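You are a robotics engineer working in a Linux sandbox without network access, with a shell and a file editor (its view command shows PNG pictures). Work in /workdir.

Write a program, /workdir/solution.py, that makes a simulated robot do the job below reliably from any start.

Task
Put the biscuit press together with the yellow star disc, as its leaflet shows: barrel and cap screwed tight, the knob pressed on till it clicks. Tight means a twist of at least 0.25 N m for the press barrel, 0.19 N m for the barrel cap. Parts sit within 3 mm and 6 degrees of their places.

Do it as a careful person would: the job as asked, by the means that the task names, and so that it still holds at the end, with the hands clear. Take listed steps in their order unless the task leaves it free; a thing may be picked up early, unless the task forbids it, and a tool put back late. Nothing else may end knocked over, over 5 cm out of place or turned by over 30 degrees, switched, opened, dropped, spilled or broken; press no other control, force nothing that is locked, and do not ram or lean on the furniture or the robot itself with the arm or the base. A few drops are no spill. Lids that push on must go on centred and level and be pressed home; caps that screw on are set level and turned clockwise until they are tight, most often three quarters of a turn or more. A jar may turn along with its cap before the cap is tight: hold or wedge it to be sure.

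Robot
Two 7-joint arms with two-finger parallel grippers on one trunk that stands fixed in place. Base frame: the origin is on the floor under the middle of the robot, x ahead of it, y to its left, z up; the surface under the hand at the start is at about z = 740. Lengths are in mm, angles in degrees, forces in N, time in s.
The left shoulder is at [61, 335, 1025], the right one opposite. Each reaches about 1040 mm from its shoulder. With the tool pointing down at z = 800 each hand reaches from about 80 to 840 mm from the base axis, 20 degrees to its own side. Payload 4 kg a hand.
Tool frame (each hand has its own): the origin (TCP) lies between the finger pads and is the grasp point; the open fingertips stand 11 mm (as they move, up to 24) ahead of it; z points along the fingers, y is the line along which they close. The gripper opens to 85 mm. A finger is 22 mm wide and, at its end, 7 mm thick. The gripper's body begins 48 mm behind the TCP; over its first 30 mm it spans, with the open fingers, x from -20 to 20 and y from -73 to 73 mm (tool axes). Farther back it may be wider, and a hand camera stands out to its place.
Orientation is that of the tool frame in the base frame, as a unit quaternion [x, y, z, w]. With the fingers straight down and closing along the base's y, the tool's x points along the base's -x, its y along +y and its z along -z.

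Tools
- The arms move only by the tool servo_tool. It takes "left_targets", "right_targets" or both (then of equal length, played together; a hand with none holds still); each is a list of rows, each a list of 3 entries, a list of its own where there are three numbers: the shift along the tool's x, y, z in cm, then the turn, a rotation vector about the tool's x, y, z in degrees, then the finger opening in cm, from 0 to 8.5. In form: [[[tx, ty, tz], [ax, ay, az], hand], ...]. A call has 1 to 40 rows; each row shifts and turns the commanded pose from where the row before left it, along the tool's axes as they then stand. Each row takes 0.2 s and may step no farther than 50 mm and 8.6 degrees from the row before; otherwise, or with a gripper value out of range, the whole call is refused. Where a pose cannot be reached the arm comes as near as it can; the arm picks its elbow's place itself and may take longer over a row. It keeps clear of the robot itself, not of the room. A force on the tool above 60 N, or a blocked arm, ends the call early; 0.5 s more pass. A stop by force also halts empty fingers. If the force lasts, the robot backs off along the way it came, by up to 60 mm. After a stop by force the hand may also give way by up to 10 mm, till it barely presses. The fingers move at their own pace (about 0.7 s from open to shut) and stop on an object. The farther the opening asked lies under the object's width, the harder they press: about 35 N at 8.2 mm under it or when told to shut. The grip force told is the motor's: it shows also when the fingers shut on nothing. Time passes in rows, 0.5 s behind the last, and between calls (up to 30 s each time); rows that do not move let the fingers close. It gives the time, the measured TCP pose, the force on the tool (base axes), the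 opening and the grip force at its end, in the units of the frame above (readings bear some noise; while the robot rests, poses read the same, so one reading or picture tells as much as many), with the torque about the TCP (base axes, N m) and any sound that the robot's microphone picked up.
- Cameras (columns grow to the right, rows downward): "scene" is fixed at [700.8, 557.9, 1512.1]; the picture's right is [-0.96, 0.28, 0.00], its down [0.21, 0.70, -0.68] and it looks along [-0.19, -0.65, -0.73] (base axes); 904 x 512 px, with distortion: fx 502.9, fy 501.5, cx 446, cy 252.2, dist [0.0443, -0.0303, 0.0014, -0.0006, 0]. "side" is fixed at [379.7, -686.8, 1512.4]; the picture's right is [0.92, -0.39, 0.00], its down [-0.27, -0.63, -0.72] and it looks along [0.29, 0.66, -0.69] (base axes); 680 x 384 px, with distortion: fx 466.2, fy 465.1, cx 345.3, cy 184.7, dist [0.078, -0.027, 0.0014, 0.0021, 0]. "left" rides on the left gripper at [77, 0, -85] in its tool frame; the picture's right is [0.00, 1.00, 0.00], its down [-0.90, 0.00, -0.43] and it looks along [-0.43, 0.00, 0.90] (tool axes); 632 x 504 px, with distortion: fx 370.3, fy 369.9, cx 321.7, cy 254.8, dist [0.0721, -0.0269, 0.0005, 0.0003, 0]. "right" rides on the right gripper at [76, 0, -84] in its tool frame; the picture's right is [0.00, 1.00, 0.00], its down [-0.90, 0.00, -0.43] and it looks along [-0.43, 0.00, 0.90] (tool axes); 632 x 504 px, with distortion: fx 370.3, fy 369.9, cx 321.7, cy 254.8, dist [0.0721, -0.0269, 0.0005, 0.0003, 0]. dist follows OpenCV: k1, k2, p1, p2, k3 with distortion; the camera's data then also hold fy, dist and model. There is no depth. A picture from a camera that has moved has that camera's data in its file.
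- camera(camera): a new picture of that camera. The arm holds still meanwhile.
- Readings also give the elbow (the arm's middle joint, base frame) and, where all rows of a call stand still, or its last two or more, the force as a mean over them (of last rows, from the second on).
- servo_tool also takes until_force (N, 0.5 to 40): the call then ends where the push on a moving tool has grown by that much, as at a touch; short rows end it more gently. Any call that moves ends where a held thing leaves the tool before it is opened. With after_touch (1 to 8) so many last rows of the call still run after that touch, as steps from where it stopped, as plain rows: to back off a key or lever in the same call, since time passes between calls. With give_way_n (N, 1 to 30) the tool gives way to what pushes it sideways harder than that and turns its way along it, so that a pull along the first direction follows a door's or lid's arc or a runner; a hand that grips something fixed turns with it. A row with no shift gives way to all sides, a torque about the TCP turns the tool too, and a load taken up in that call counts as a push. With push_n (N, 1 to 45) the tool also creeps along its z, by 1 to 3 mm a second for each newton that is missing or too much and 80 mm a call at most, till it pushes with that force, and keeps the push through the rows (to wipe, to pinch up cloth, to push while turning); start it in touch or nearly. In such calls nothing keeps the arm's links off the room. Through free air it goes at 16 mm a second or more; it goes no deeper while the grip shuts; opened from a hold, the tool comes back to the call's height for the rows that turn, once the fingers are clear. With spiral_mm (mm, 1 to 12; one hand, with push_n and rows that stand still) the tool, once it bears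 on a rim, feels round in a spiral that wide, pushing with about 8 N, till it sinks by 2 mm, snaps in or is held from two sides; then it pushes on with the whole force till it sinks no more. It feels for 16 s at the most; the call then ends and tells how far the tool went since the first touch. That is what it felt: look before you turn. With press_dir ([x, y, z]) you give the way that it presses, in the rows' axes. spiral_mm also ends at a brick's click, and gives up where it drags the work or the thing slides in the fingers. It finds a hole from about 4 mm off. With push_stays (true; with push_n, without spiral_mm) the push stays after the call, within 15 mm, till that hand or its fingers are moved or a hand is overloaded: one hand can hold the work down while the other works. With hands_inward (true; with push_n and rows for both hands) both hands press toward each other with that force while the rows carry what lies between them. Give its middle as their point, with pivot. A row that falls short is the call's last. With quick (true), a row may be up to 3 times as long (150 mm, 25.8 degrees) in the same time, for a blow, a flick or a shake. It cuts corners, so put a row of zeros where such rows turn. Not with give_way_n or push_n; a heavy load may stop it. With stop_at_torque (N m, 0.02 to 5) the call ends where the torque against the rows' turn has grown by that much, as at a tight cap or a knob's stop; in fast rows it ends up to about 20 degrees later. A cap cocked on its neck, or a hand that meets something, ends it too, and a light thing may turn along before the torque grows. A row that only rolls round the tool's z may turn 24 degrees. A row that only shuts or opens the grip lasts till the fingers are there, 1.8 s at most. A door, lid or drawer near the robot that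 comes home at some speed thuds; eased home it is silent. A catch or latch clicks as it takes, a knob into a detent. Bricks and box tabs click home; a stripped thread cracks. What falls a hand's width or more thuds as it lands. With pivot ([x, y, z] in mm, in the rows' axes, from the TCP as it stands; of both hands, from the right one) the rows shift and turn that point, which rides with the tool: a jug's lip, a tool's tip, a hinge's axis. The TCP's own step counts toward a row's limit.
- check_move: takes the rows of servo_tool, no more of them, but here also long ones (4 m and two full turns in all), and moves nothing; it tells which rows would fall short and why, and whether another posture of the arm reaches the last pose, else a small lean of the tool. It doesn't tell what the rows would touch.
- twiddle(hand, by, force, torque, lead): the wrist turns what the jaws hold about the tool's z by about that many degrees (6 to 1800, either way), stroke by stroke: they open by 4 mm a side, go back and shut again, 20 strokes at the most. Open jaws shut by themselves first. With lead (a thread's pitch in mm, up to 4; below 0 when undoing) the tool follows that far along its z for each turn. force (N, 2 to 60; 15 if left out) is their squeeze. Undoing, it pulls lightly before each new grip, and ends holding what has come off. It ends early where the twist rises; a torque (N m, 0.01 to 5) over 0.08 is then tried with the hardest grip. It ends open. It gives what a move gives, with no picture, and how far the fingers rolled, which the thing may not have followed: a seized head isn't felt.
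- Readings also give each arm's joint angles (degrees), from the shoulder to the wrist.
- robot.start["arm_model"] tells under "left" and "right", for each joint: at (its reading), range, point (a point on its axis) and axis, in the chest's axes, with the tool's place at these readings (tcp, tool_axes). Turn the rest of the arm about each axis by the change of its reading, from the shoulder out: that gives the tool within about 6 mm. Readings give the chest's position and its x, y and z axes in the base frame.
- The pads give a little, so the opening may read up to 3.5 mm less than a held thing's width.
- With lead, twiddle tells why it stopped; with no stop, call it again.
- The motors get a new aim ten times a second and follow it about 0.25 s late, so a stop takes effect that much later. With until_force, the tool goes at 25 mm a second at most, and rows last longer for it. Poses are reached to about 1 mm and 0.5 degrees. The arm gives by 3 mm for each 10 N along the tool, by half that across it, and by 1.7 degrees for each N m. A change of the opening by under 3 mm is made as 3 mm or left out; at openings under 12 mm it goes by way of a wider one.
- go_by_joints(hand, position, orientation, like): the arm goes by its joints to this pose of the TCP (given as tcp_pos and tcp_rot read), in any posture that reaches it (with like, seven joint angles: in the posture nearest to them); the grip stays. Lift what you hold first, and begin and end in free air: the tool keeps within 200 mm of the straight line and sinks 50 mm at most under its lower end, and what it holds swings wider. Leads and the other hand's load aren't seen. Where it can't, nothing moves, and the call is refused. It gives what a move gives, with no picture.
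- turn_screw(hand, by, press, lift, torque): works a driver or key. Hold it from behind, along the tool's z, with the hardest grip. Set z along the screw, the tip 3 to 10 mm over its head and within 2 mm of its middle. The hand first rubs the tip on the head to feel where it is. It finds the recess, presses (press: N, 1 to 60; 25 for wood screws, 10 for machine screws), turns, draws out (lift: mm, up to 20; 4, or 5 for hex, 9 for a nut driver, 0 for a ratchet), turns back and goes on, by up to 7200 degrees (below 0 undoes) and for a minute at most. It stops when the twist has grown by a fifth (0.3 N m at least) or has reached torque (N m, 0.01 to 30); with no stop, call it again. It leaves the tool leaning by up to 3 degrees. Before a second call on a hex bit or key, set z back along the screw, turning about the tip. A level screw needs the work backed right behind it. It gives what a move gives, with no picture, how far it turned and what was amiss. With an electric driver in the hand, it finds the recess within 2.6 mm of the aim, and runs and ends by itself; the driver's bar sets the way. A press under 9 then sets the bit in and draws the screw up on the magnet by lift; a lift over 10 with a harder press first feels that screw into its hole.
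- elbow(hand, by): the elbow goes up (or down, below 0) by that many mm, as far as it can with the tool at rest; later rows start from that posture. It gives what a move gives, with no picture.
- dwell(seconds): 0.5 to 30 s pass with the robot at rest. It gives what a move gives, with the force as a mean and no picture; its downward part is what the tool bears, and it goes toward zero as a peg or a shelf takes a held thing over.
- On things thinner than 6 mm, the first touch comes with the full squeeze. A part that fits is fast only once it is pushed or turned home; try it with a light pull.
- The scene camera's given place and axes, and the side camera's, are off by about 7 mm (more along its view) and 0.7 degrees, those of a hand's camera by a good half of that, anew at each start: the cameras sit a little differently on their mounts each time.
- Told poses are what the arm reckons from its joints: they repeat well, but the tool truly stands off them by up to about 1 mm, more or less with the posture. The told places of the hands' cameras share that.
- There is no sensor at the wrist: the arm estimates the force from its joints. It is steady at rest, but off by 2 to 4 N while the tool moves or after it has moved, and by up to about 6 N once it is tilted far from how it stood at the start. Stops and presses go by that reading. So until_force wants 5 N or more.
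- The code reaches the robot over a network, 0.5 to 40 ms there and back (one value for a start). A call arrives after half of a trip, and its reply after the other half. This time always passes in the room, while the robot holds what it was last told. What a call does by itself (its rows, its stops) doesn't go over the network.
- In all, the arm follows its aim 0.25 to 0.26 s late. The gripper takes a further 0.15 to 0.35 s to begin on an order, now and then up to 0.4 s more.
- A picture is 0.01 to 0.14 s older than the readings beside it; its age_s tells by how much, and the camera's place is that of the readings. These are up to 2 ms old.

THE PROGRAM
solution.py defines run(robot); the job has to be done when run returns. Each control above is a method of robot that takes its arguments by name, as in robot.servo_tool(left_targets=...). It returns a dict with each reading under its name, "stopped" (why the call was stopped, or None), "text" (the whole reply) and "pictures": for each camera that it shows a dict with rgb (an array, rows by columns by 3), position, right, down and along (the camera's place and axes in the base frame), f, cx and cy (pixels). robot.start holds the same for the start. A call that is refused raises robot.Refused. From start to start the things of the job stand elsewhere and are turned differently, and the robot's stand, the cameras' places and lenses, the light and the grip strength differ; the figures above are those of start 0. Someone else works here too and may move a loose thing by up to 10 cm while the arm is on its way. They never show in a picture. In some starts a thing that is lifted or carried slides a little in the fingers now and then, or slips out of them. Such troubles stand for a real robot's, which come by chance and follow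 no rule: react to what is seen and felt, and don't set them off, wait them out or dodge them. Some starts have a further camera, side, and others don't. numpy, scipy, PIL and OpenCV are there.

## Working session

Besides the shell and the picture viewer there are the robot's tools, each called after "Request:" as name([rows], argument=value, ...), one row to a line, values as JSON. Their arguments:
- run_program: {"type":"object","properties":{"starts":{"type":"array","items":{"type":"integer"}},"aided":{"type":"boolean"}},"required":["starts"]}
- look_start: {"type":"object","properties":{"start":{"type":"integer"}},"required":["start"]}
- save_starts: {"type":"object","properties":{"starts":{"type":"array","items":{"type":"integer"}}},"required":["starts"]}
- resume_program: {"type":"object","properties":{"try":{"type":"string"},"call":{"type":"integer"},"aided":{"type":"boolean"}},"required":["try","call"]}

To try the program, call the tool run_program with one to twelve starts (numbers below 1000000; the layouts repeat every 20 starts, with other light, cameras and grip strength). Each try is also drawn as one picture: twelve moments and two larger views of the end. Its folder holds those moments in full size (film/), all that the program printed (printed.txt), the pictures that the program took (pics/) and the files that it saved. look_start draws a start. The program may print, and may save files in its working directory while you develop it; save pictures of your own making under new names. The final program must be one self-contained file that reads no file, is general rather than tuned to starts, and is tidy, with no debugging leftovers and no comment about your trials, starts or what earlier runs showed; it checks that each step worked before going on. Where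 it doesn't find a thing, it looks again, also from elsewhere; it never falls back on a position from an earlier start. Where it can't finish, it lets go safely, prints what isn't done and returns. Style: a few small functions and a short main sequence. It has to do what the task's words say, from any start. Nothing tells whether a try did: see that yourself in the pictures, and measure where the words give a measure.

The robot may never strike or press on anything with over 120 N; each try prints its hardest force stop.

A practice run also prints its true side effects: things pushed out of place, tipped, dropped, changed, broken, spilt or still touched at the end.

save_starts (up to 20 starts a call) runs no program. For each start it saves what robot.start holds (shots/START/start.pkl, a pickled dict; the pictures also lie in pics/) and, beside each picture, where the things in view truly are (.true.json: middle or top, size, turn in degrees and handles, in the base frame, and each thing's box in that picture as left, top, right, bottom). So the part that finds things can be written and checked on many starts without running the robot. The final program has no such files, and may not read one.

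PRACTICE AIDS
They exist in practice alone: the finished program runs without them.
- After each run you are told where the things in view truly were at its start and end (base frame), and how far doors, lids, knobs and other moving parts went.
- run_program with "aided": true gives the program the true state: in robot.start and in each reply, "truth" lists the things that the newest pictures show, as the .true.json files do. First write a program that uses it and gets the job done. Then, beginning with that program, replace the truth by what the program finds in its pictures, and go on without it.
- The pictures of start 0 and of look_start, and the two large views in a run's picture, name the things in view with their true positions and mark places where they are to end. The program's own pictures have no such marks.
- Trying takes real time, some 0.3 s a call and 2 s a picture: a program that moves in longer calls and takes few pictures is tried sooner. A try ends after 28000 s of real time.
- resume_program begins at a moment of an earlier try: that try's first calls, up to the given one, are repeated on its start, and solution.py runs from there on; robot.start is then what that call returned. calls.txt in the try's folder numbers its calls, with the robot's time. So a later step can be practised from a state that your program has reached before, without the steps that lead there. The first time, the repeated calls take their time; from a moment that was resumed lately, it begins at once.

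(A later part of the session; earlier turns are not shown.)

```bash
cd /workdir && cat src/10_geometry.py src/20_vision.py
```

```text
"""Puts the biscuit press together: foot, yellow disc, barrel, plunger, cap, knob.

Lengths are in mm and angles in degrees. Poses are given in the base frame, lowered so
that the table is at z = 0. A part's pose is the middle of its underside, z along its axis.
"""
import contextlib
import copy
import functools
import itertools
import operator
import re
from collections import namedtuple

import cv2
import numpy as np
from scipy.spatial.transform import Rotation

X, Y, UP = np.eye(3)
DOWN = np.diag([-1.0, 1.0, -1.0])


class Trouble(Exception):
    """A move or a step did not come out as meant."""


# ---------------------------------------------------------------- geometry

def unit(v):
    return v / (np.linalg.norm(v) + 1e-12)


def flat(v):
    return np.asarray(v) * [1, 1, 0]


def spin(rotvec):
    return cv2.Rodrigues(np.radians(np.asarray(rotvec, float)))[0]


def rotvec_of(R):
    return Rotation.from_matrix(R).as_rotvec(degrees=True)


def angle(a, b):
    return np.degrees(np.arctan2(np.linalg.norm(np.cross(a, b)), a @ b))


def swing(a, b):
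    """The rotation vector of the shortest turn from direction a to direction b."""
    return unit(np.cross(a, b)) * angle(a, b)


def bearing(v):
    return np.degrees(np.arctan2(v[1], v[0]))


class Pose:
    def __init__(self, p, R=np.eye(3)):
        self.p, self.R, self.axis = np.array(p, float), R, R[:, 2]

    def __matmul__(self, other):
        if isinstance(other, Pose):
            return Pose(self @ other.p, self.R @ other.R)
        return self.p + np.asarray(other) @ self.R.T

    def inv(self):
        return Pose(-self.R.T @ self.p, self.R.T)

    def shifted(self, v):
        return Pose(self.p + v, self.R)

    def turned(self, rotvec, about):
        turn = spin(rotvec)
        return Pose(about + turn @ (self.p - about), turn @ self.R)


def apart(a, b):
    """How far two poses lie apart; a degree counts as 1.5 mm."""
    return max(np.linalg.norm(a.p - b.p), 1.5 * np.linalg.norm(rotvec_of(a.R.T @ b.R)))


# ---------------------------------------------------------------- the parts

# hue: None for white or clear; pieces: convex bodies of revolution, as (height, radius) rings;
# grip: height at which it is held; over: how far the fingertips pass that point;
# seat: height of its underside in the finished press; rests: (tilt, height) of the ways it can lie.
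TEAL, YELLOW, ORANGE = (160, 200), (47, 66), (12, 26)
Part = namedtuple('Part', 'name hue pieces width grip over seat rests')
FOOT = Part('foot', TEAL, (((0, 28.75), (24.4, 28.75)),), 57.6, 12, 8, 0, ((0, 0),))
DISC = Part('yellow disc', YELLOW, (((0, 23.55), (4.4, 23.55)),), 46.3, 3.2, 2, 12, ((0, 19), (0, 0)))
BARREL = Part('barrel', None, (((0, 22.4), (1.2, 23.4), (113.8, 23.4), (115, 22.4)),),
              46.5, 102, 10, 17, ((90, 23.4), (0, 0)))
PLUNGER = Part('plunger', None, (((0, 19.7), (9.7, 19.7)), ((10, 5), (136, 5)), ((136, 3.8), (147, 3.8))),
               10, 131, 8, 17, ((0, 0), (96.5, 20.5)))
CAP = Part('cap', TEAL, (((0, 28.4), (12.6, 28.4), (14, 27)), ((14, 10), (20, 10))),
           56.8, 7, 5, 122, ((0, 0), (180, 20), (90, 28.4)))
KNOB = Part('knob', ORANGE, (((0, 12), (14, 12)), ((12, 13), (14, 17), (17, 18), (24, 18), (28.5, 14))),
            35.6, 21, 10, 154, ((0, 0), (180, 28.5), (71, 11.3), (90, 18)))
PARTS = (FOOT, DISC, BARREL, PLUNGER, CAP, KNOB)
END_FOR_END = Pose(UP * 115, spin(X * 180))


def height_of(part):
    return part.pieces[-1][-1][0]


def radius_of(part):
    return max(r for piece in part.pieces for _, r in piece)


def middle_of(part, pose):
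    return pose @ (UP * height_of(part) / 2)


def rings(piece, count=64):
    a = np.arange(count) * 2 * np.pi / count
    return np.concatenate([np.c_[r * np.cos(a), r * np.sin(a), np.full(count, z)] for z, r in piece])


@functools.cache
def body_of(part):
    """Points all over the part, about a centimetre apart."""
    levels = []
    for heights, radii in (np.transpose(piece) for piece in part.pieces):
        for z in np.linspace(heights[0], heights[-1], int(np.ptp(heights) / 12) + 2):
            levels.append((z, np.interp(z, heights, radii)))
    return rings(levels + [(height_of(part), radius_of(part) / 8)], 16)


def fingertip(opening):
    """How far the fingertips stand ahead of the TCP."""
    return np.interp(opening, [10, 36, 47, 58, 85], [24.2, 22.9, 21.5, 19.4, 11])


def hand_boxes(opening):
    """The hand as boxes (low corner, high corner) in the tool frame; the four finger boxes come first."""
    y, z = opening / 2, fingertip(opening)
    finger = [((-11, y, z - 14), (11, y + 8, z)), ((-14, y, z - 48), (14, y + 17, z - 14))]
    mirrored = [((a[0], -b[1], a[2]), (b[0], -a[1], b[2])) for a, b in finger]
    knuckle = max(y + 31, 58)
    return np.array(finger + mirrored + [
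        ((-20, y, -95), (20, knuckle, z - 42)), ((-20, -knuckle, -95), (20, -y, z - 42)),
        ((-20, -50, -100), (20, 50, -48)), ((-54, -20, -120), (0, 20, -82)),
        ((-44, -44, -350), (44, 44, -100)), ((35, -48, -170), (80, 48, -135)),
        ((70, -15, -115), (102, 15, -83))], float)


def corners(boxes):
    pick = np.array(list(itertools.product((False, True), repeat=3)))
    return np.where(pick, boxes[..., 1:, :], boxes[..., :1, :]).reshape(-1, 3)


def gap(boxes, tool, points):
    """The least distance between boxes that ride on the tool and points in the room."""
    local = (points[np.hypot(*(points - tool.p).T[:2]) < 320] - tool.p) @ tool.R
    out = np.maximum(boxes[:, :1] - local, local - boxes[:, 1:]).clip(0)
    return np.sqrt((out ** 2).sum(2).min(initial=1e4))


def overreach(boxes, tool):
    """How far the hand stands into the back of the table, where the leaflets lean."""
    x, _, z = (tool @ corners(boxes)).T
    return np.max((x - 0.3 * z - 745)[z < 290], initial=0)


def hand_turn(yaw, lean=0):
    """The tool's orientation: fingers down, leaned about the closing line, then turned about the vertical."""
    return spin(UP * yaw) @ spin(Y * lean) @ DOWN


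# ---------------------------------------------------------------- seeing

def sample(image, uv):
    uv = np.atleast_3d(uv.astype(np.float32).T).T
    if not uv.size:
        return np.zeros(uv.shape[:2] + image.shape[2:], image.dtype)
    return cv2.remap(image, uv[..., 0], uv[..., 1], cv2.INTER_LINEAR, borderMode=cv2.BORDER_REPLICATE)


def camera_pose(picture, table):
    axes = np.array([picture['right'], picture['down'], picture['along']]).T
    return Pose(np.array(picture['position']) - UP * table, Rotation.from_matrix(axes).as_matrix())


class View:
    """One picture of a hand camera, with the camera's and the tool's pose."""

    def __init__(self, picture, arm):
        rgb = picture['rgb'].astype(np.float32)
        pixels = rgb[:300:4, ::4].reshape(-1, 3) + 1
        self.rgb = rgb / np.median(pixels / pixels.mean(1, keepdims=True), axis=0).astype(np.float32)
        self.told = camera_pose(picture, arm.table)
        self.camera, self.tool = self.told @ arm.camera_error, self.told @ arm.mount.inv()
        self.K = np.array([[picture['f'], 0, picture['cx']],
                           [0, picture.get('fy', picture['f']), picture['cy']], [0, 0, 1]])
        self.dist = np.array(picture.get('dist', np.zeros(5)), float)
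        self.doubt, self.maps = arm.camera_doubt, {}
        self.clear = np.zeros(rgb.shape[:2], np.uint8)
        self.clear[4:-22, 4:-4] = 1
        for box in hand_boxes(arm.opening)[:6]:
            self.hide(self.tool @ corners(np.maximum(box, [-99, -99, -40])))

    def project(self, points):
        q = (points - self.camera.p) @ self.camera.R
        x, y = np.moveaxis(q[..., :2] / np.maximum(q[..., 2:], 1), -1, 0).clip(-1.3, 1.3)
        k1, k2, p1, p2, k3 = self.dist
        r = x * x + y * y
        grow = 1 + r * (k1 + r * (k2 + r * k3))
        xy = np.stack([x * grow + 2 * p1 * x * y + p2 * (r + 2 * x * x),
                       y * grow + 2 * p2 * x * y + p1 * (r + 2 * y * y)], -1)
        return xy * self.K.diagonal()[:2] + self.K[:2, 2]

    def on_level(self, uv, z):
        """Where the ray through a pixel meets the height z."""
        ray = self.camera.R @ np.append(cv2.undistortPoints(uv.reshape(1, 1, 2), self.K, self.dist), 1)
        return self.camera.p + ray * (z - self.camera.p[2]) / ray[2]

    def hide(self, points):
        """Marks the picture as blocked by the convex body with these corners."""
        hull = cv2.convexHull(self.project(points).round().astype(np.int32))
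        cv2.fillConvexPoly(self.clear, hull, 0)

    def behind(self, things):
        """This view, blocked by the given (part, pose) pairs."""
        view = copy.copy(self)
        view.clear = self.clear.copy()
        for part, pose in things:
            for piece in part.pieces:
                view.hide(pose @ rings([(z, r + 1.5) for z, r in piece], 24))
        return view

    def shows(self, uv):
        return sample(self.clear, uv).reshape(uv.shape[:-1]) > 0

    def likeness(self, hue):
        """How much each pixel looks like a part of this hue, or like a pale one."""
        if hue not in self.maps:
            rgb = cv2.GaussianBlur(self.rgb, (0, 0), 0.7)
            low, high = rgb.min(2), rgb.max(2)
            if hue is None:
                self.maps[hue] = np.log(low + 20)
            else:
                hues = cv2.cvtColor(rgb, cv2.COLOR_RGB2HSV)[..., 0]
                strength = np.minimum((high - low) / (high + 25), 0.5)
                self.maps[hue] = strength * np.exp(-0.5 * ((hues - hues.clip(*hue)) / 6) ** 2)
        return self.maps[hue]

    def from_above(self, image, z):
        """An image of this view, laid onto the grid of table spots at height z."""
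        uv = self.project(SPOTS + UP * z)
        return sample(image, uv), self.shows(uv)


CELL = 4
SPOTS = np.stack(np.meshgrid(np.arange(240, 880, CELL), np.arange(-560, 480, CELL), [0], indexing='ij'), -1)[:, :, 0]
Sight = namedtuple('Sight', 'pose score share')
score_of = operator.attrgetter('score')


def outline(view, part, pose, spacing=2.5):
    """Points of the part's silhouette (part frame) and their outward normals in the picture."""
    hulls = []
    for piece in part.pieces:
        points = rings(piece)
        uv = view.project(pose @ points).astype(np.float32)
        order = cv2.convexHull(uv, returnPoints=False)[:, 0]
        step = np.roll(uv[order], -1, 0) - uv[order]
        length = np.linalg.norm(step, axis=1) + 1e-6
        hulls.append((points[order], uv[order], step, length, step[:, ::-1] * [1, -1] / length[:, None]))
    found = []
    for points, uv, step, length, normal in hulls:
        ends = np.cumsum(length)
        along = np.arange(0, ends[-1], spacing)
        i = np.searchsorted(ends, along)
        part_way = (1 - (ends[i] - along) / length[i])[:, None]
        at = uv[i] + step[i] * part_way
        free = np.ones(len(at), bool)
        for _, other, _, _, out in hulls:
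            if other is not uv:
                free &= (at @ out.T - (other * out).sum(1)).max(1) > 2
        on_part = points[i] + (np.roll(points, -1, 0) - points)[i] * part_way
        found.append(np.c_[on_part, normal[i]][free])
    found = np.concatenate(found)
    return found[:, :3], found[:, 3:]


def edges(view, part, pose, reach):
    """Outline points and normals, the edge found by each, and whether it is seen and whether it is sharp."""
    points, normal = outline(view, part, pose)
    uv = view.project(pose @ points)
    steps = np.arange(-reach - 2.5, reach + 2.6, 0.5)
    lines = uv[:, None] + normal[:, None] * steps[:, None]
    level = sample(view.likeness(part.hue), lines)
    fall = level[:, 2:-8] - level[:, 8:-2]
    crest = (fall >= cv2.dilate(fall, np.ones((1, 5)))) & (fall > np.maximum(0.05, 0.25 * fall.max(1, keepdims=True)))
    crest[:, [0, -1]] = False
    best = np.argmax(crest * np.arange(fall.shape[1]), axis=1)
    each = np.arange(len(best))
    across = sample(view.rgb, lines)[each[:, None], best[:, None] + np.arange(11)]
    across = across - across[:, -2:].mean(1, keepdims=True)
    inner = across[:, :2].mean(1)
    inside = np.einsum('ijk,ik->ij', across, inner) / ((inner ** 2).sum(1, keepdims=True) + 1e-3)
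    offset = steps[best + 5] + ((inside.clip(-0.2, 1.2).sum(1) - 5.5) / 2).clip(-1, 1)
    seen = view.shows(uv - normal * 2)
    return points, normal, uv + normal * offset[:, None], seen, seen & crest.any(1)


def misfit(view, pose, points, normal, edge):
    return ((view.project(pose @ points) - edge) * normal).sum(1)


def solve(residuals, x, scale, rounds=3):
    """Robust least squares. x counts in standard deviations and is drawn to zero."""
    for _ in range(rounds):
        r = residuals(x)
        J = np.stack([(residuals(x + step) - r) / 0.01 for step in 0.01 * np.eye(len(x))], 1)
        weighted = J.T / (1 + (r / scale) ** 2)
        x = x - np.linalg.solve(weighted @ J + np.eye(len(x)), weighted @ r + x)
    return x


def fit(view, part, guess, slack, axes=np.eye(3), reach=5):
    """Fits the part's silhouette. slack: how far it may shift and turn along and about the given axes."""
    slack, x = np.array(slack, float), np.zeros(6)
    pivot = guess @ (UP * part.grip)

    def placed(x):
        return guess.turned(axes @ (x * slack)[3:], pivot).shifted(axes @ (x * slack)[:3])

    for reach in [r for r in (18, 9, 5, 3, 2) if r <= reach]:
        points, normal, edge, seen, sharp = edges(view, part, placed(x), reach)
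        if sharp.sum() < 8:
            return Sight(guess, 0, seen.mean())
        found = points[sharp], normal[sharp], edge[sharp]
        x = solve(lambda x: misfit(view, placed(x), *found), x, reach / 3)
    good = np.abs(misfit(view, placed(x), *found)) < 1
    plausible = np.exp(-0.3 * max(np.abs(x).max() - 2.5, 0) ** 2)
    return Sight(placed(x), plausible * good.sum() / seen.sum(), seen.mean())


def slide(view, part, guess, radius):
    """Shifts the guess over the table, within radius, to where its outline best meets edges."""
    if ('slope', part.hue) not in view.maps:
        smooth = cv2.GaussianBlur(view.likeness(part.hue), (0, 0), 1.3)
        view.maps['slope', part.hue] = cv2.merge(np.gradient(smooth)[::-1])
    middle = middle_of(part, guess)
    scale = view.K[0, 0] / np.linalg.norm(middle - view.camera.p)
    points, normal = outline(view, part, guess, 5 * scale)
    steps = np.linspace(-radius * scale, radius * scale, 2 * int(min(radius * scale / 2, 20)) + 3)
    shifts = np.stack(np.meshgrid(steps, steps), -1).reshape(-1, 2)
    uv = view.project(guess @ points) + shifts[:, None]
    slope = sample(view.maps['slope', part.hue], uv) * view.shows(uv)[..., None]
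    outward = -np.einsum('ijk,jk->ij', slope, normal)
    along = np.abs(np.einsum('ijk,jk->ij', slope, normal[:, ::-1] * [1, -1]))
    strength = np.tanh((outward - along).clip(0) / 0.03).sum(1) / max(len(points), 1)
    best = np.argmax(strength)
    return strength[best], guess.shifted(view.on_level(view.project(middle) + shifts[best], middle[2]) - middle)


def has_colour(view, part, pose):
    """Whether the inside of the outline suits the part: its hue or none, and open only in the foot."""
    points, normal = outline(view, part, pose)
    within = view.project(pose @ points) - 2.5 * normal
    within = within[view.shows(within)]
    if len(within) < 10:
        return False
    if part.hue is None:
        rgb = sample(view.rgb, within)[0]
        return np.percentile(np.ptp(rgb, axis=1) / (rgb.max(1) + 25), 60) < 0.2
    if np.median(sample(view.likeness(part.hue), within)) < 0.22:
        return False
    if part not in (FOOT, CAP):
        return True
    inner, rim = (view.project(pose @ rings([ring])) for ring in ((13, 15), (part.pieces[0][1][0], 26.5)))
    teal = view.likeness(TEAL) * (view.rgb.max(2) + 25)
    inner, rim = (sample(teal, uv)[0][view.shows(uv)] for uv in (inner, rim))
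    return min(len(inner), len(rim)) > 20 and (np.mean(inner < 0.5 * np.percentile(rim, 60)) > 0.2) == (part is FOOT)


def in_view(view, part, pose):
    """The share of the part that the picture would show."""
    return view.shows(view.project(pose @ body_of(part))).mean()


def refit(view, part, guess, radius=12):
    """The part resting as in guess, but up to radius away from it."""
    if in_view(view, part, guess) < 0.3:
        return Sight(guess, 0, 0)
    lying = abs(guess.axis[2]) < 0.7
    slack, near = [10, 10, view.doubt + 0.8, 0, 0, 8 * lying], slide(view, part, guess, radius)[1]
    sight = fit(view, part, near, slack)
    for pose, reach in ((near, 9), (near, 18), (guess, 9)):
        if sight.score < 0.85:
            sight = max(sight, fit(view, part, pose, slack, reach=reach), key=score_of)
    way = middle_of(part, sight.pose) - view.camera.p if view.doubt else UP
    level = sight.pose.shifted(way * (guess.p[2] - sight.pose.p[2]) / way[2])
    return Sight(level, sight.score * has_colour(view, part, sight.pose), sight.share)


def leaning(view, part, guess):
    """The part near the guess, propped up at any slant."""
    tilts = [0 * X] + [spin(UP * yaw) @ X * 22 for yaw in range(0, 360, 90)]
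    sight = max((fit(view, part, guess.turned(tilt, middle_of(part, guess)), [10, 10, 10, 15, 15, 15], reach=9)
                 for tilt in tilts), key=score_of)
    grounded = -2.5 < (sight.pose @ body_of(part))[:, 2].min() < 26
    return sight._replace(score=(sight.score - 0.05) * (grounded and has_colour(view, part, sight.pose)))


def at_rest(part, pose):
    """Whether the part lies in one of the ways that it can on a flat top."""
    return any(abs(angle(pose.axis, UP) - tilt) + abs(pose.p[2] - z) < 1 for tilt, z in part.rests)


def blobs(view, part, count):
    """Spots on the table that stand out in the part's colour, the strongest first."""
    level, shown = view.from_above(view.likeness(part.hue), 15)
    weight = shown.astype(np.float32)
    near, wide = (cv2.GaussianBlur(level * weight, (0, 0), s / CELL) / (cv2.GaussianBlur(weight, (0, 0), s / CELL) + 1e-3)
                  for s in (13, 34))
    rise = (near - wide) * weight
    peak = (rise >= cv2.dilate(rise, np.ones((13, 13)))) & (rise > 0.03)
    return SPOTS[peak][np.argsort(-rise[peak])][:count]


def search(view, part, fallen):
    """All places where this picture seems to show the part at rest, the likeliest first."""
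    guesses = []
    for spot, (tilt, z) in itertools.product(blobs(view, part, 6 if part.hue else 14), part.rests):
        lying = 45 < tilt < 135
        back = height_of(part) / 2 if part is not PLUNGER else 5
        tries = []
        for yaw in range(0, 180 if part is BARREL else 360, 12) if lying else [0]:
            R = spin(UP * yaw) @ spin(Y * tilt)
            tries.append(slide(view, part, Pose(spot + UP * z - flat(R[:, 2]) * back, R), 15 + 0.4 * back * lying))
        guesses.append(max(tries, key=lambda t: t[0]))
    guesses.sort(key=lambda t: -t[0])
    sights = [refit(view, part, pose, 8) for strength, pose in guesses[:2 + 2 * len(part.rests)] if strength > 0.2]
    sights = sorted((s for s in sights if s.share > 0.6), key=score_of, reverse=True)
    sights += [leaning(view, part, s.pose) for s in sights[:3] if fallen and not view.doubt and s.score < 0.9]
    return sorted(sights, key=score_of, reverse=True)


def camera_error_from(sightings):
    """The offset of a camera from its told place that makes all (view, pose) sightings of the foot agree."""
    found = []
    for view, pose in sightings:
        sight = fit(view, FOOT, Pose(pose.p), [10, 10, 10, 0, 0, 0], reach=9)
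        points, normal, edge, _, sharp = edges(view, FOOT, sight.pose, 2)
        found.append((copy.copy(view), points[sharp], normal[sharp], edge[sharp]))
    middle = np.median([flat(pose.p) for _, pose in sightings], axis=0)

    def unpack(x):
        return Pose(x[:3] * [4, 4, 7], spin(x[3:6] * 0.4)), Pose(middle + [10 * x[6], 10 * x[7], 0])

    def residuals(x):
        error, foot = unpack(x)
        for view, *_ in found:
            view.camera = view.told @ error
        return np.concatenate([misfit(view, foot, *rest) / 4 for view, *rest in found])

    x = solve(residuals, solve(residuals, np.zeros(8), 10), 0.2)
    return *unpack(x), 4 * np.percentile(np.abs(residuals(x)), 85)
```

```bash
cd /workdir && cat src/30_arm.py src/40_table.py
```

```text
# ---------------------------------------------------------------- one arm

class Arm:
    UPPER, FORE, WRIST, NEAREST, FARTHEST = 420, 314, 309.5, 335, 724
    AT_EASE = [-23, 17, 0, 97, 0, 66, 84]

    def __init__(self, robot, side):
        self.robot, self.side, self.reply = robot, side, robot.start
        self.sign = 1 if side == 'left' else -1
        self.table, self.asked = 740.0, 85.0
        self.shoulder = np.array([61, 335 * self.sign, 1025 - self.table])
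        self.mount = self.pose.inv() @ camera_pose(robot.start['pictures'][side], self.table)
        self.camera_error, self.camera_doubt = Pose([0, 0, 0]), 7
        self.part = self.hold = None
        self.hold_unsure = self.clicked = False
        self.parking = Pose([440, 500 * self.sign, 275], hand_turn(120 * self.sign))

    def read(self, name):
        return np.array(self.reply[f'{self.side}_{name}'], float)

    @property
    def pose(self):
        return Pose(self.read('tcp_pos') - UP * self.table, Rotation.from_quat(self.read('tcp_rot')).as_matrix())

    @property
    def opening(self):
        return float(self.read('gripper_width'))

    @property
    def joints(self):
        return self.read('joint angles')

    @property
    def tangled(self):
        """Whether shoulder or wrist has flipped over, or a joint is at its end."""
        return min(self.joints[1], self.joints[5]) < 0 or np.abs(self.joints).max() > 165

    @property
    def pinch(self):
        """The point of the held part's axis that lies between the pads, in the tool frame."""
        return self.hold.p + self.hold.axis * ((UP * (fingertip(self.part.width) - 10) - self.hold.p) @ self.hold.axis)

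    def grips(self, width):
        return width - 4 < self.opening < width + 3

    def boxes(self, opening=None):
        """The hand, with what it holds."""
        boxes = hand_boxes(self.asked if opening is None else opening)
        if not self.part:
            return boxes
        held = (self.hold @ body_of(self.part)).reshape(-1, 16, 3)
        return np.concatenate([hand_boxes(self.part.width), np.stack([held.min(1), held.max(1)], 1)])

    def look(self):
        return View(self.robot.camera(camera=self.side)['pictures'][self.side], self)

    def stretch(self, tool):
        return tool.p - self.WRIST * tool.axis - self.shoulder

    def roll(self, tool):
        """The wrist's roll: 0 with the camera toward the shoulder, growing the way that the wrist has room."""
        upright = spin(swing(tool.axis, -UP)) @ tool.R
        return (self.sign * (bearing(-upright[:, 0]) - bearing(tool.p - self.shoulder)) + 35) % 360 - 35

    def elbow_for(self, tool):
        """The elbow at its highest, from the shoulder."""
        out = self.stretch(tool)
        length = np.linalg.norm(out)
        lift = np.arccos(np.clip((self.UPPER ** 2 + length ** 2 - self.FORE ** 2) / (2 * self.UPPER * length), -1, 1))
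        return spin(unit(np.cross(out, UP)) * np.degrees(lift)) @ out * self.UPPER / length

    def reaches(self, tool):
        out = self.stretch(tool)
        return (self.NEAREST < np.linalg.norm(out) < self.FARTHEST and 20 < self.roll(tool) < 300
                and self.elbow_for(tool) @ unit(flat(out)) > 50)

    def effort(self, tool):
        """A rough price for taking this pose: travel, lean and joints near their ends count."""
        out, roll = self.stretch(tool), self.roll(tool)
        stretch, bend = np.linalg.norm(out), angle(out - self.elbow_for(tool), tool.axis)
        return (np.linalg.norm(tool.p - self.pose.p) / 100 + abs(roll - self.roll(self.pose)) / 80 + abs(roll - 150) / 40
                + angle(tool.axis, -UP) / 3 + max(stretch - 670, 400 - stretch, 0) / 10 + max(40 - bend, bend - 95, 0) / 2)

    def drawn_in(self, tool):
        """The pose, pulled level toward the shoulder as far as the arm's length demands."""
        out = self.stretch(tool)
        over = np.linalg.norm(flat(out)) - np.sqrt((self.FARTHEST + 3) ** 2 - out[2] ** 2)
        return tool.shifted(-unit(flat(out)) * max(over, 0))

    def between(self, start, goal, step, turn):
        """Poses from after start up to goal, turning the way round that the wrist can follow."""
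        ends = []
        for tool in (start, goal):
            yaw = bearing(tool.p - self.shoulder) + self.sign * self.roll(tool)
            ends.append(np.r_[tool.p, yaw, rotvec_of(spin(-UP * yaw) @ tool.R @ DOWN)])
        change = ends[1] - ends[0]
        count = int(max(np.linalg.norm(change[:3]) / step, np.linalg.norm(change[3:]) / turn)) + 1
        way = [ends[0] + change * i / count for i in range(1, count)]
        return [self.drawn_in(Pose(x[:3], spin(UP * x[3]) @ spin(x[4:]) @ DOWN)) for x in way] + [goal]

    def rows(self, goals, step=38, turn=7.5, longest=(48, 8.4)):
        rows, last = [], self.pose
        for goal in goals:
            for pose in self.between(last, goal, step, turn):
                change, last = last.inv() @ pose, pose
                shift, rotvec = change.p, rotvec_of(change.R)
                count = int(max(np.linalg.norm(shift) / longest[0], np.linalg.norm(rotvec) / longest[1])) + 1
                for i in range(count):
                    rows.append([list(spin(rotvec * i / count).T @ shift / count / 10), list(rotvec / count), self.asked / 10])
            rows.append([[0, 0, 0], [0, 0, 0], self.asked / 10])
        return rows

    def can(self, goals):
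        rows = self.rows(goals, 140, 28, (999, 99))[:40]
        return 'every row is in reach' in self.robot.check_move(**{self.side + '_targets': rows})['text']

    def send(self, rows, **stops):
        """Plays the rows; tells whether they were stopped."""
        for i in range(0, len(rows), 40):
            self.reply = self.robot.servo_tool(**{self.side + '_targets': rows[i:i + 40]}, **stops)
            self.clicked |= bool(re.search('heard.*(snap|click)', self.reply['text']))
            if self.part and not self.grips(self.part.width):
                raise Trouble(f'the {self.part.name} slipped out of the fingers')
            if self.reply['stopped']:
                return True
        return False

    def move(self, *goals, within=3, step=38, **stops):
        """Goes through the goals, and for the last one again if it is missed by that many mm."""
        for _ in range(2):
            if self.send(self.rows(goals, step), **stops):
                raise Trouble(f'the {self.side} arm was stopped: {self.reply["stopped"]}')
            goals = goals[-1:]
            if not within < apart(self.pose, goals[0]) < 25:
                break
        if apart(self.pose, goals[0]) > 8:
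            raise Trouble(f'the {self.side} arm fell short')

    def trim(self, goal, within=0.55):
        """The joints move in small jerks: inches on till the tool, or the underside of what it holds, is in place."""
        point = self.hold.p if self.part else np.zeros(3)
        for _ in range(8):
            off = goal @ point - self.pose @ point
            if np.linalg.norm(off * [1, 1, 0.6]) < within:
                break
            self.send(self.rows([self.pose.shifted(off / 2)]))

    def unwind(self, joint):
        """Rolls the wrist to this reading of its last joint."""
        by = self.sign * (joint - self.joints[6])
        count = int(abs(by) / 20) + 1
        self.send([[[0, 0, 0], [0, 0, by / count], self.asked / 10]] * count)

    def rise(self, by):
        self.send(self.rows([self.drawn_in(self.pose.shifted(UP * by))], step=20))

    def touch(self, depth, force=6):
        """Lowers the tool till it meets something; tells whether it did."""
        return self.send(self.rows([self.pose.shifted(-UP * depth)], step=max(1.5, depth / 38)), until_force=force)

    def lower(self, expected, depth):
        """Lowers the tool till it bears, twice if it stops over the expected height; tells whether it got there."""
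        end = self.pose.p[2] - depth
        self.touch(depth)
        if self.pose.p[2] > expected:
            self.touch(self.pose.p[2] - end)
        return self.pose.p[2] <= expected

    def torque(self):
        """The twist about the vertical that the tool bears at rest."""
        self.reply = self.robot.dwell(seconds=0.5)
        return self.read('ft_torque')[2]

    def fingers(self, opening):
        self.asked = float(np.clip(opening, 0, 85))
        self.send([[[0, 0, 0], [0, 0, 0], self.asked / 10]])
        self.send([[[0, 0, 0], [0, 0, 0], self.asked / 10]])

    def let_go(self, opening):
        self.part = self.hold = None
        self.fingers(opening)

    def raise_elbow(self):
        """The elbow drifts down as the arm moves about; this brings it back up."""
        if abs(self.joints[2]) > 25:
            self.reply = self.robot.elbow(hand=self.side, by=300)

    def untangle(self):
        """Goes high and then to the parking place, in the posture that leaves the joints most room."""
        self.rise(max(290 - self.pose.p[2], 0))
        self.reply = self.robot.go_by_joints(hand=self.side, position=list(self.parking.p + UP * self.table),
                                             orientation=list(Rotation.from_matrix(self.parking.R).as_quat()),
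                                             like=self.AT_EASE)


# ---------------------------------------------------------------- the table: what is where, and the ways over it

LOOKOUTS = ((630, -240), (630, 130), (480, -60), (740, -60), (540, -400), (480, 240), (740, -330), (740, 260), (340, 0))
SURE = 0.68


def price(arm, tool, boxes, points):
    """The arm's effort for this pose, and more for coming near the points or the leaflets."""
    if not arm.reaches(tool) or (tool @ corners(boxes[:11]))[:, 2].min() < 0.5:
        return np.inf
    return arm.effort(tool) + 200 / (gap(boxes, tool, points) + 1) + overreach(boxes, tool) / 3


class Table:
    def __init__(self, robot):
        self.arms = [Arm(robot, 'left'), Arm(robot, 'right')]
        self.troubles = Trouble, robot.Refused
        self.first_views = [View(robot.start['pictures'][arm.side], arm) for arm in self.arms]
        self.places, self.clutter = {}, np.zeros((0, 3))
        self.hints, self.doubted = [], set()       # where lost parts were last; parts that a glance has missed
        self.fallen = set()                        # parts that have been dropped and may lean on something
        self.chosen, self.unlucky = [], []         # the tool pose last chosen; those after which trouble came
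        self.site, self.fitted = None, []          # where the press is built; the parts on the foot
        self.together = False                      # both hands are at the press
        self.ends_known = self.threaded = False    # it is known which end of the barrel goes down; it has taken the thread

    def other(self, arm):
        return self.arms[arm is self.arms[0]]

    def missing(self):
        elsewhere = [*self.places, *self.fitted, *(arm.part for arm in self.arms)]
        return [part for part in PARTS if part not in elsewhere]

    def lose(self, part, near):
        self.places.pop(part, None)
        self.hints.append(flat(near))
        self.ends_known &= part is not BARREL

    def seat(self, part):
        return self.places[FOOT].shifted(UP * part.seat)

    def things(self, but=()):
        """(part, pose) of all parts on the table, the fitted ones included."""
        things = list(self.places.items()) + [(part, self.seat(part)) for part in self.fitted if FOOT in self.places]
        return [thing for thing in things if thing[0] not in but]

    def model(self, part, whole=False):
        """What to look for. With the barrel on, the foot is no longer open; from afar it shows along with the cap."""
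        covered = BARREL in self.fitted or BARREL in self.places and self.places[BARREL].p[2] > 100
        if part is not FOOT or not covered:
            return part
        cap = tuple((z + CAP.seat + 2.5, r) for z, r in CAP.pieces[0])
        return FOOT._replace(name='press', pieces=FOOT.pieces + (cap,) * (whole and CAP in self.fitted))

    def search(self, view, part):
        return search(view, self.model(part, whole=True), part in self.fallen)

    def obstacles(self, but=()):
        return np.concatenate([self.clutter] + [pose @ body_of(part) for part, pose in self.things(but)])

    def unblocked(self, view, arm, part, pose):
        """The view without what stands between the camera and this part."""
        def distance(thing):
            return np.linalg.norm(middle_of(*thing) - view.camera.p)

        others = self.things([part] + [inner for inner in self.fitted[:3] if part is FOOT])
        held = [(arm.part, view.tool @ arm.hold)] if arm.part else []
        return view.behind(held + [thing for thing in others if distance(thing) < distance((part, pose))])

    def look(self, arm):
        """Takes a picture, brings the places of the parts in it up to date and drops those that are gone."""
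        view = arm.look()
        for part, pose in list(self.places.items()):
            model, part_view = self.model(part), self.unblocked(view, arm, part, pose)
            if in_view(part_view, model, pose) < 0.7 or np.linalg.norm(pose.p - view.camera.p) > 450:
                continue
            sight = refit(part_view, model, pose, 15 + view.doubt)
            if sight.score < (0.85 if part in self.fallen else SURE):
                sights = [s for s in self.search(view, part) if np.linalg.norm(s.pose.p - pose.p) < 190]
                sight = sights[0] if sights and sights[0].score > 0.82 else sight
            if sight.score > 0.6:
                self.places[part] = sight.pose
            elif sight.score < 0.3 and part not in self.doubted:
                self.doubted.add(part)
                self.lose(part, pose.p)
        return view

    def see(self, arm, view, part, least=0.6):
        """The exact pose of a part that should be in this view."""
        if self.missing():
            raise Trouble(f'the {self.missing()[0].name} is no longer where it was')
        pose = self.places[part]
        sight = refit(self.unblocked(view, arm, part, pose), self.model(part), pose, 8 + 2 * view.doubt)
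        if sight.score < least or sight.share < 0.3:
            self.lose(part, pose.p)
            raise Trouble(f'the {part.name} is not seen where it was')
        self.places[part] = sight.pose
        return sight.pose

    def find(self, arm, part, least=0.6):
        return self.see(arm, self.look(arm), part, least)

    def route(self, arm, goal, opening=None):
        """Up, over and down to the goal, no higher than the things on the way demand."""
        start, other, boxes = arm.pose, self.other(arm), arm.boxes(opening)
        hand = [np.linspace(corners(box)[:4], corners(box)[4:], 6).reshape(-1, 3) for box in other.boxes()]
        points = np.concatenate([self.obstacles(), other.pose @ np.concatenate(hand)])
        floor = max([190 if part in (FOOT, PLUNGER, BARREL) else 60 for part in self.missing()], default=0)
        allowed = max(overreach(boxes, start), overreach(boxes, goal)) + 5
        for z in range(50, 400, 25):
            ends = [arm.drawn_in(tool.shifted(UP * max(z - tool.p[2], 0))) for tool in (start, goal)]
            if all(gap(boxes, tool, points) > 22 and (tool @ corners(boxes))[:, 2].min() > floor + 25
                   and overreach(boxes, tool) < allowed for tool in ends[:1] + arm.between(*ends, 25, 12)):
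                break
        return [tool for tool, end in zip(ends, (start, goal)) if tool.p[2] > end.p[2] + 1] + [goal]

    def park(self, arm):
        if apart(arm.pose, arm.parking) > 30:
            arm.move(*self.route(arm, arm.parking), within=8)
            arm.raise_elbow()

    def make_way(self, arm):
        if not self.together:
            self.park(self.other(arm))

    def go(self, arm, goal, opening=None):
        self.make_way(arm)
        way = self.route(arm, goal, max(arm.asked, opening or 0))
        if opening is not None:
            arm.asked = opening
        arm.move(*way, within=6)
        arm.raise_elbow()

    def choose(self, options, what):
        """The cheapest of the (price, arm, poses, ...) options whose poses the arm can really go through."""
        def total(option):
            return option[0] + sum(max(25 - apart(option[2][-1], tool) / 3, 0) for tool in self.unlucky)

        for arm in self.arms:
            if arm.tangled and (self.unlucky or not arm.part):
                arm.untangle()
        for _, arm, poses, *rest in sorted((option for option in options if option[0] < np.inf), key=total)[:16]:
            self.make_way(arm)
            if arm.can(self.route(arm, poses[0]) + list(poses[1:])):
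                self.chosen = poses[-1:]
                return arm, poses, *rest
        raise Trouble(f'there is no way to {what}')

    def look_over(self, spot, earlier):
        """Looks at a spot from high up, from another side than the earlier views."""
        options = []
        for arm, yaw, lean in itertools.product(self.arms, range(0, 360, 20), (0, 15, -15, 30, -30)):
            R = hand_turn(yaw, lean)
            camera = np.r_[spot[:2], 0] - R @ unit(np.array([-0.28, 0, 1])) * 400
            tool = Pose(camera - R @ arm.mount.p, R)
            if arm.reaches(tool) and tool.p[2] > 240 and not overreach(arm.boxes(), tool):
                same = sum(max(150 - np.linalg.norm(camera - view.camera.p), 0) for view in earlier)
                options.append((arm.effort(tool) + same / 5 + 40 * bool(arm.part), arm, [tool]))
        arm, (tool,) = self.choose(options, 'look over the table')
        self.go(arm, tool, None if arm.part else 85)
        view = self.look(arm)
        return view.behind([(arm.part, view.tool @ arm.hold)] if arm.part else [])

    def survey(self):
        """Looks for the missing parts till each shows at the same place in two pictures."""
        views, self.first_views, guesses = self.first_views, [], {part: [] for part in PARTS}
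        spots = itertools.cycle(LOOKOUTS)
        for turn in range(12):
            unsure = [self.weigh(part, guesses[part], views) for part in self.missing()]
            if not self.missing():
                self.hints.clear()
                return self.note_clutter(views)
            unsure = [spot for spot in unsure if spot is not None and turn >= 2 and turn % 3]
            spot = self.hints.pop() if self.hints else unsure[0] if unsure else next(spots)
            views.append(self.look_over(np.clip(spot[:2], (330, -450), (760, 350)), views))
        raise Trouble(f'the {self.missing()[0].name} is nowhere to be seen')

    def weigh(self, part, guesses, views):
        """Tests all guesses for a part in all views. Places the part, or gives the spot worth another look."""
        model = self.model(part, whole=True)
        for view in views:
            if ('searched', part) not in view.maps:
                view.maps['searched', part] = True
                guesses += [(s.pose, {}) for s in self.search(view, part) if s.score > 0.55 and not any(
                    np.linalg.norm(flat(middle_of(part, s.pose) - middle_of(*thing))) < 25 for thing in self.things())]
        for (pose, sights), view in itertools.product(guesses, views):
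            if view not in sights:
                sights[view] = refit(view, model, pose, 12 + 2 * view.doubt)
        support = [sum(s.share * (s.score - 0.45 - np.linalg.norm(s.pose.p - pose.p) / 120 - 0.1 * (pose.axis[2] < -0.7))
                       for s in sights.values() if s.share > 0.6) for pose, sights in guesses]
        if max(support, default=0) <= 0:
            return None
        pose, sights = guesses[np.argmax(support)]
        good = [s for s in sights.values() if s.share > 0.6 and s.score > SURE]
        if len(good) > 1:
            self.places[part] = max(good, key=lambda s: s.score * s.share).pose
            return None
        return middle_of(part, pose)

    def note_clutter(self, views):
        """Keeps the spots where something coloured lies that is no part of the press."""
        if len(self.clutter) or not views:
            return
        votes = np.zeros(SPOTS.shape[:2])
        for view in views:
            chroma, shown = view.from_above(np.ptp(view.rgb, axis=2) / (view.rgb.max(2) + 25), 15)
            votes += np.where(chroma > 0.17, 1, -0.9) * shown
        spots = SPOTS[::2, ::2][cv2.morphologyEx(np.uint8(votes > 0), cv2.MORPH_OPEN, np.ones((3, 3)))[::2, ::2] > 0]
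        for part, pose in self.things():
            body = pose @ body_of(part)
            spots = spots[np.linalg.norm(spots[:, None] - flat(body), axis=2).min(1) > (4 if part is DISC else 22)]
        self.clutter = spots + UP * 22 * (spots[:, :1] < 760)
```

```bash
cd /workdir && cat src/50_handling.py
```

```text
# ---------------------------------------------------------------- taking a part and putting it down

def grip_on(part, yaw, lean, height=None, over=None):
    """The tool's pose in the part's frame: fingers on both sides of the axis, leaned against it."""
    R = hand_turn(yaw, lean)
    return Pose(UP * (height or part.grip) - R[:, 2] * (fingertip(part.width) - (over or part.over)), R)


def grips_on(part, pose):
    """(extra price, grip) for all ways to take the part: from its top if it stands, else as near to that as can be."""
    def all_round(leans, *shape):
        return [grip_on(part, yaw, lean, *shape) for yaw in range(0, 360, 10) for lean in leans]

    def across(leans, *shape):
        return [(abs(lean) / 3 + abs(skew) / 2, grip_on(part, yaw + skew, lean, *shape))
                for yaw, skew, lean in itertools.product((0, 180), (0, 8, -8), leans)]

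    nearly_straight = (0, 8, -8, 16, -16, 26, -26)
    if part is DISC and not at_rest(part, pose):
        return [(3 * (8 - over), grip) for over in (8, 6, 4, 2) for grip in all_round(nearly_straight, part.grip, over)]
    if pose.axis[2] > 0.7:
        return [(0, grip) for grip in all_round((-35, -48) if part is BARREL else nearly_straight)]
    if pose.axis[2] < -0.7:
        grips = all_round((145, 132), 13, 10) if part is BARREL else all_round((135, -135), height_of(part) - 17, 11)
        return [(10, grip) for grip in grips]
    slanted = (35, -35, 48, -48, 60, -60)
    if part is BARREL:
        square = [option for height in (30, 58, 85) for option in across((90, -90), height)]
        return across((-35, -48)) + [(extra + 20, grip) for extra, grip in across((35, 48, 60, -60)) + square]
    return across(slanted, 70, 4) + across(slanted, 45, 4) if part is PLUNGER else across(slanted, 17, 11)


def opening_for(part):
    return min(part.width + (16 if part is DISC else 26), 85)


def ways_to_take(table, part, pose, points):
    """Options to take the part that lies so. The barrel's ends look alike, so either may be taken for its top."""
    poses, options = [pose] + [pose @ END_FOR_END] * (part is BARREL and not table.ends_known), []
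    for pose in poses:
        for arm, (extra, grip) in itertools.product(table.arms, grips_on(part, pose)):
            tool = pose @ grip
            if arm.part in (None, part) and tool.axis[2] < -0.3:
                cost = extra + price(arm, tool, hand_boxes(opening_for(part)), points)
                options.append((cost, arm, [arm.drawn_in(tool.shifted(UP * 55)), tool], pose, grip))
    return options


def pick(table, part):
    """Takes the part off the table and gives the arm that holds it."""
    options = ways_to_take(table, part, table.places[part], table.obstacles([part]))
    arm, (above, planned), table.places[part], grip = table.choose(options, f'take the {part.name}')
    table.go(arm, above, opening_for(part))
    tool = table.find(arm, part) @ grip
    if apart(tool, planned) > 25:
        raise Trouble(f'the {part.name} does not lie as it did')
    arm.move(arm.drawn_in(tool.shifted(UP * 28)))
    arm.move(tool, step=5, until_force=10)
    arm.trim(tool, 0.8)
    if apart(arm.pose, table.find(arm, part, least=0.4) @ grip) > 5:
        raise Trouble(f'the {part.name} is not between the fingers')
    arm.fingers(part.width - 9)
    if not arm.grips(part.width):
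        raise Trouble(f'the fingers did not close on the {part.name}')
    pose = table.places.pop(part)
    arm.part, arm.hold, arm.hold_unsure = part, arm.pose.inv() @ pose, part is DISC and not at_rest(part, pose)
    if part is DISC and pose.p[2] > 18:
        table.clutter = np.concatenate([table.clutter, pose @ rings([(-5, 20)], 16)])
    arm.hold = arm.hold.turned(swing(arm.hold.axis, arm.hold.axis * [1, 0, 1]), arm.pinch).shifted(-Y * arm.pinch[1])
    arm.rise(25)
    return arm


def measure_hold(arm, view):
    """Finds how the part now sits in the fingers."""
    part, tool = arm.part, view.tool
    held, best = tool @ arm.hold, Sight(None, 0, 0)
    for tilt, drop in itertools.product((0, 6, -6, 14, -14, 25, -25), (0, 6)):
        guess = held.turned(tool.R[:, 1] * tilt, tool @ arm.pinch).shifted(-UP * drop)
        sight = fit(view, part, guess, [4, 0.6, 4, 0.6, 5, 0.6], tool.R, reach=9)
        best = max(best, sight, key=score_of)
        if best.score > 0.8:
            break
    if best.score > 0.4:
        arm.hold = tool.inv() @ best.pose
    arm.hold_unsure = best.score <= 0.4


def carrying(arm, spot, yaw, axis=-UP):
    """The tool's pose that has the held part's underside at the spot; upright, unless another axis is asked for."""
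    R = hand_turn(yaw) @ spin(swing(arm.hold.axis, axis))
    return Pose(spot - R @ arm.hold.p, R)


def free_spots(table, but=()):
    """(price, spot) for bare spots in front of the robot, the roomiest first."""
    points = flat(table.obstacles(but))
    spots = [np.array([x, y, 0.0]) for x in range(400, 620, 20) for y in range(-200, 201, 20)]
    room = [np.linalg.norm(points - spot, axis=1).min(initial=150) for spot in spots]
    return sorted(((1500 / (r + 1) + np.linalg.norm(spot - [480, 0, 0]) / 15, spot) for r, spot in zip(room, spots)),
                  key=lambda entry: entry[0])


def set_down(table, arm, spots):
    """Stands the held part on one of the (price, spot) entries. If it can't stand, it is laid ready for a better grip."""
    part, points, options = arm.part, table.obstacles(), []
    upright = angle(arm.hold.axis, -UP) < 72
    axis, z = (-UP, 0) if upright else (X * np.sign(arm.hold.axis[0]), radius_of(part))

    def resting(tool):
        pose = tool @ arm.hold
        return Pose(flat(pose.p) + UP * z, spin(UP * bearing(pose.axis)) @ spin(Y * 90 * (not upright)))

    for (extra, spot), yaw in itertools.product(spots, range(0, 360, 20)):
        tool = carrying(arm, spot + UP * (z + 2), yaw, axis)
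        cost = extra + price(arm, tool, arm.boxes(), points)
        if cost < np.inf and not upright:
            cost += min(way[0] for way in ways_to_take(table, part, resting(tool), points))
        options.append((cost, arm, [tool.shifted(UP * 25), tool], spot, yaw))
    _, (above, _), spot, yaw = table.choose(options, f'set the {part.name} down')
    table.go(arm, above)
    view = table.look(arm)
    if upright and not arm.camera_doubt:
        measure_hold(arm, view)
    arm.move(carrying(arm, spot + UP * (z + 18), yaw, axis))
    arm.lower(arm.pose.p[2] - 16, 24)
    table.places[part] = resting(arm.pose)
    arm.let_go(part.width + 24)
    arm.rise(45)


def put_aside(table, arm):
    set_down(table, arm, free_spots(table)[:48:6])


def well_held(arm):
    """Whether the part is held from above, so that the camera shows its underside."""
    return not arm.hold_unsure and angle(arm.hold.axis, -UP) < (56 if arm.part is BARREL and arm.hold.axis[0] < 0 else 32)


def fetch(table, part):
    """Gives an arm that holds the part well, which may take putting it down and a new grip."""
    arm = next((arm for arm in table.arms if arm.part is part), None) or pick(table, part)
    for _ in range(4):
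        if well_held(arm):
            return arm
        put_aside(table, arm)
        arm = pick(table, part)
    raise Trouble(f'the {part.name} can not be held well')
```

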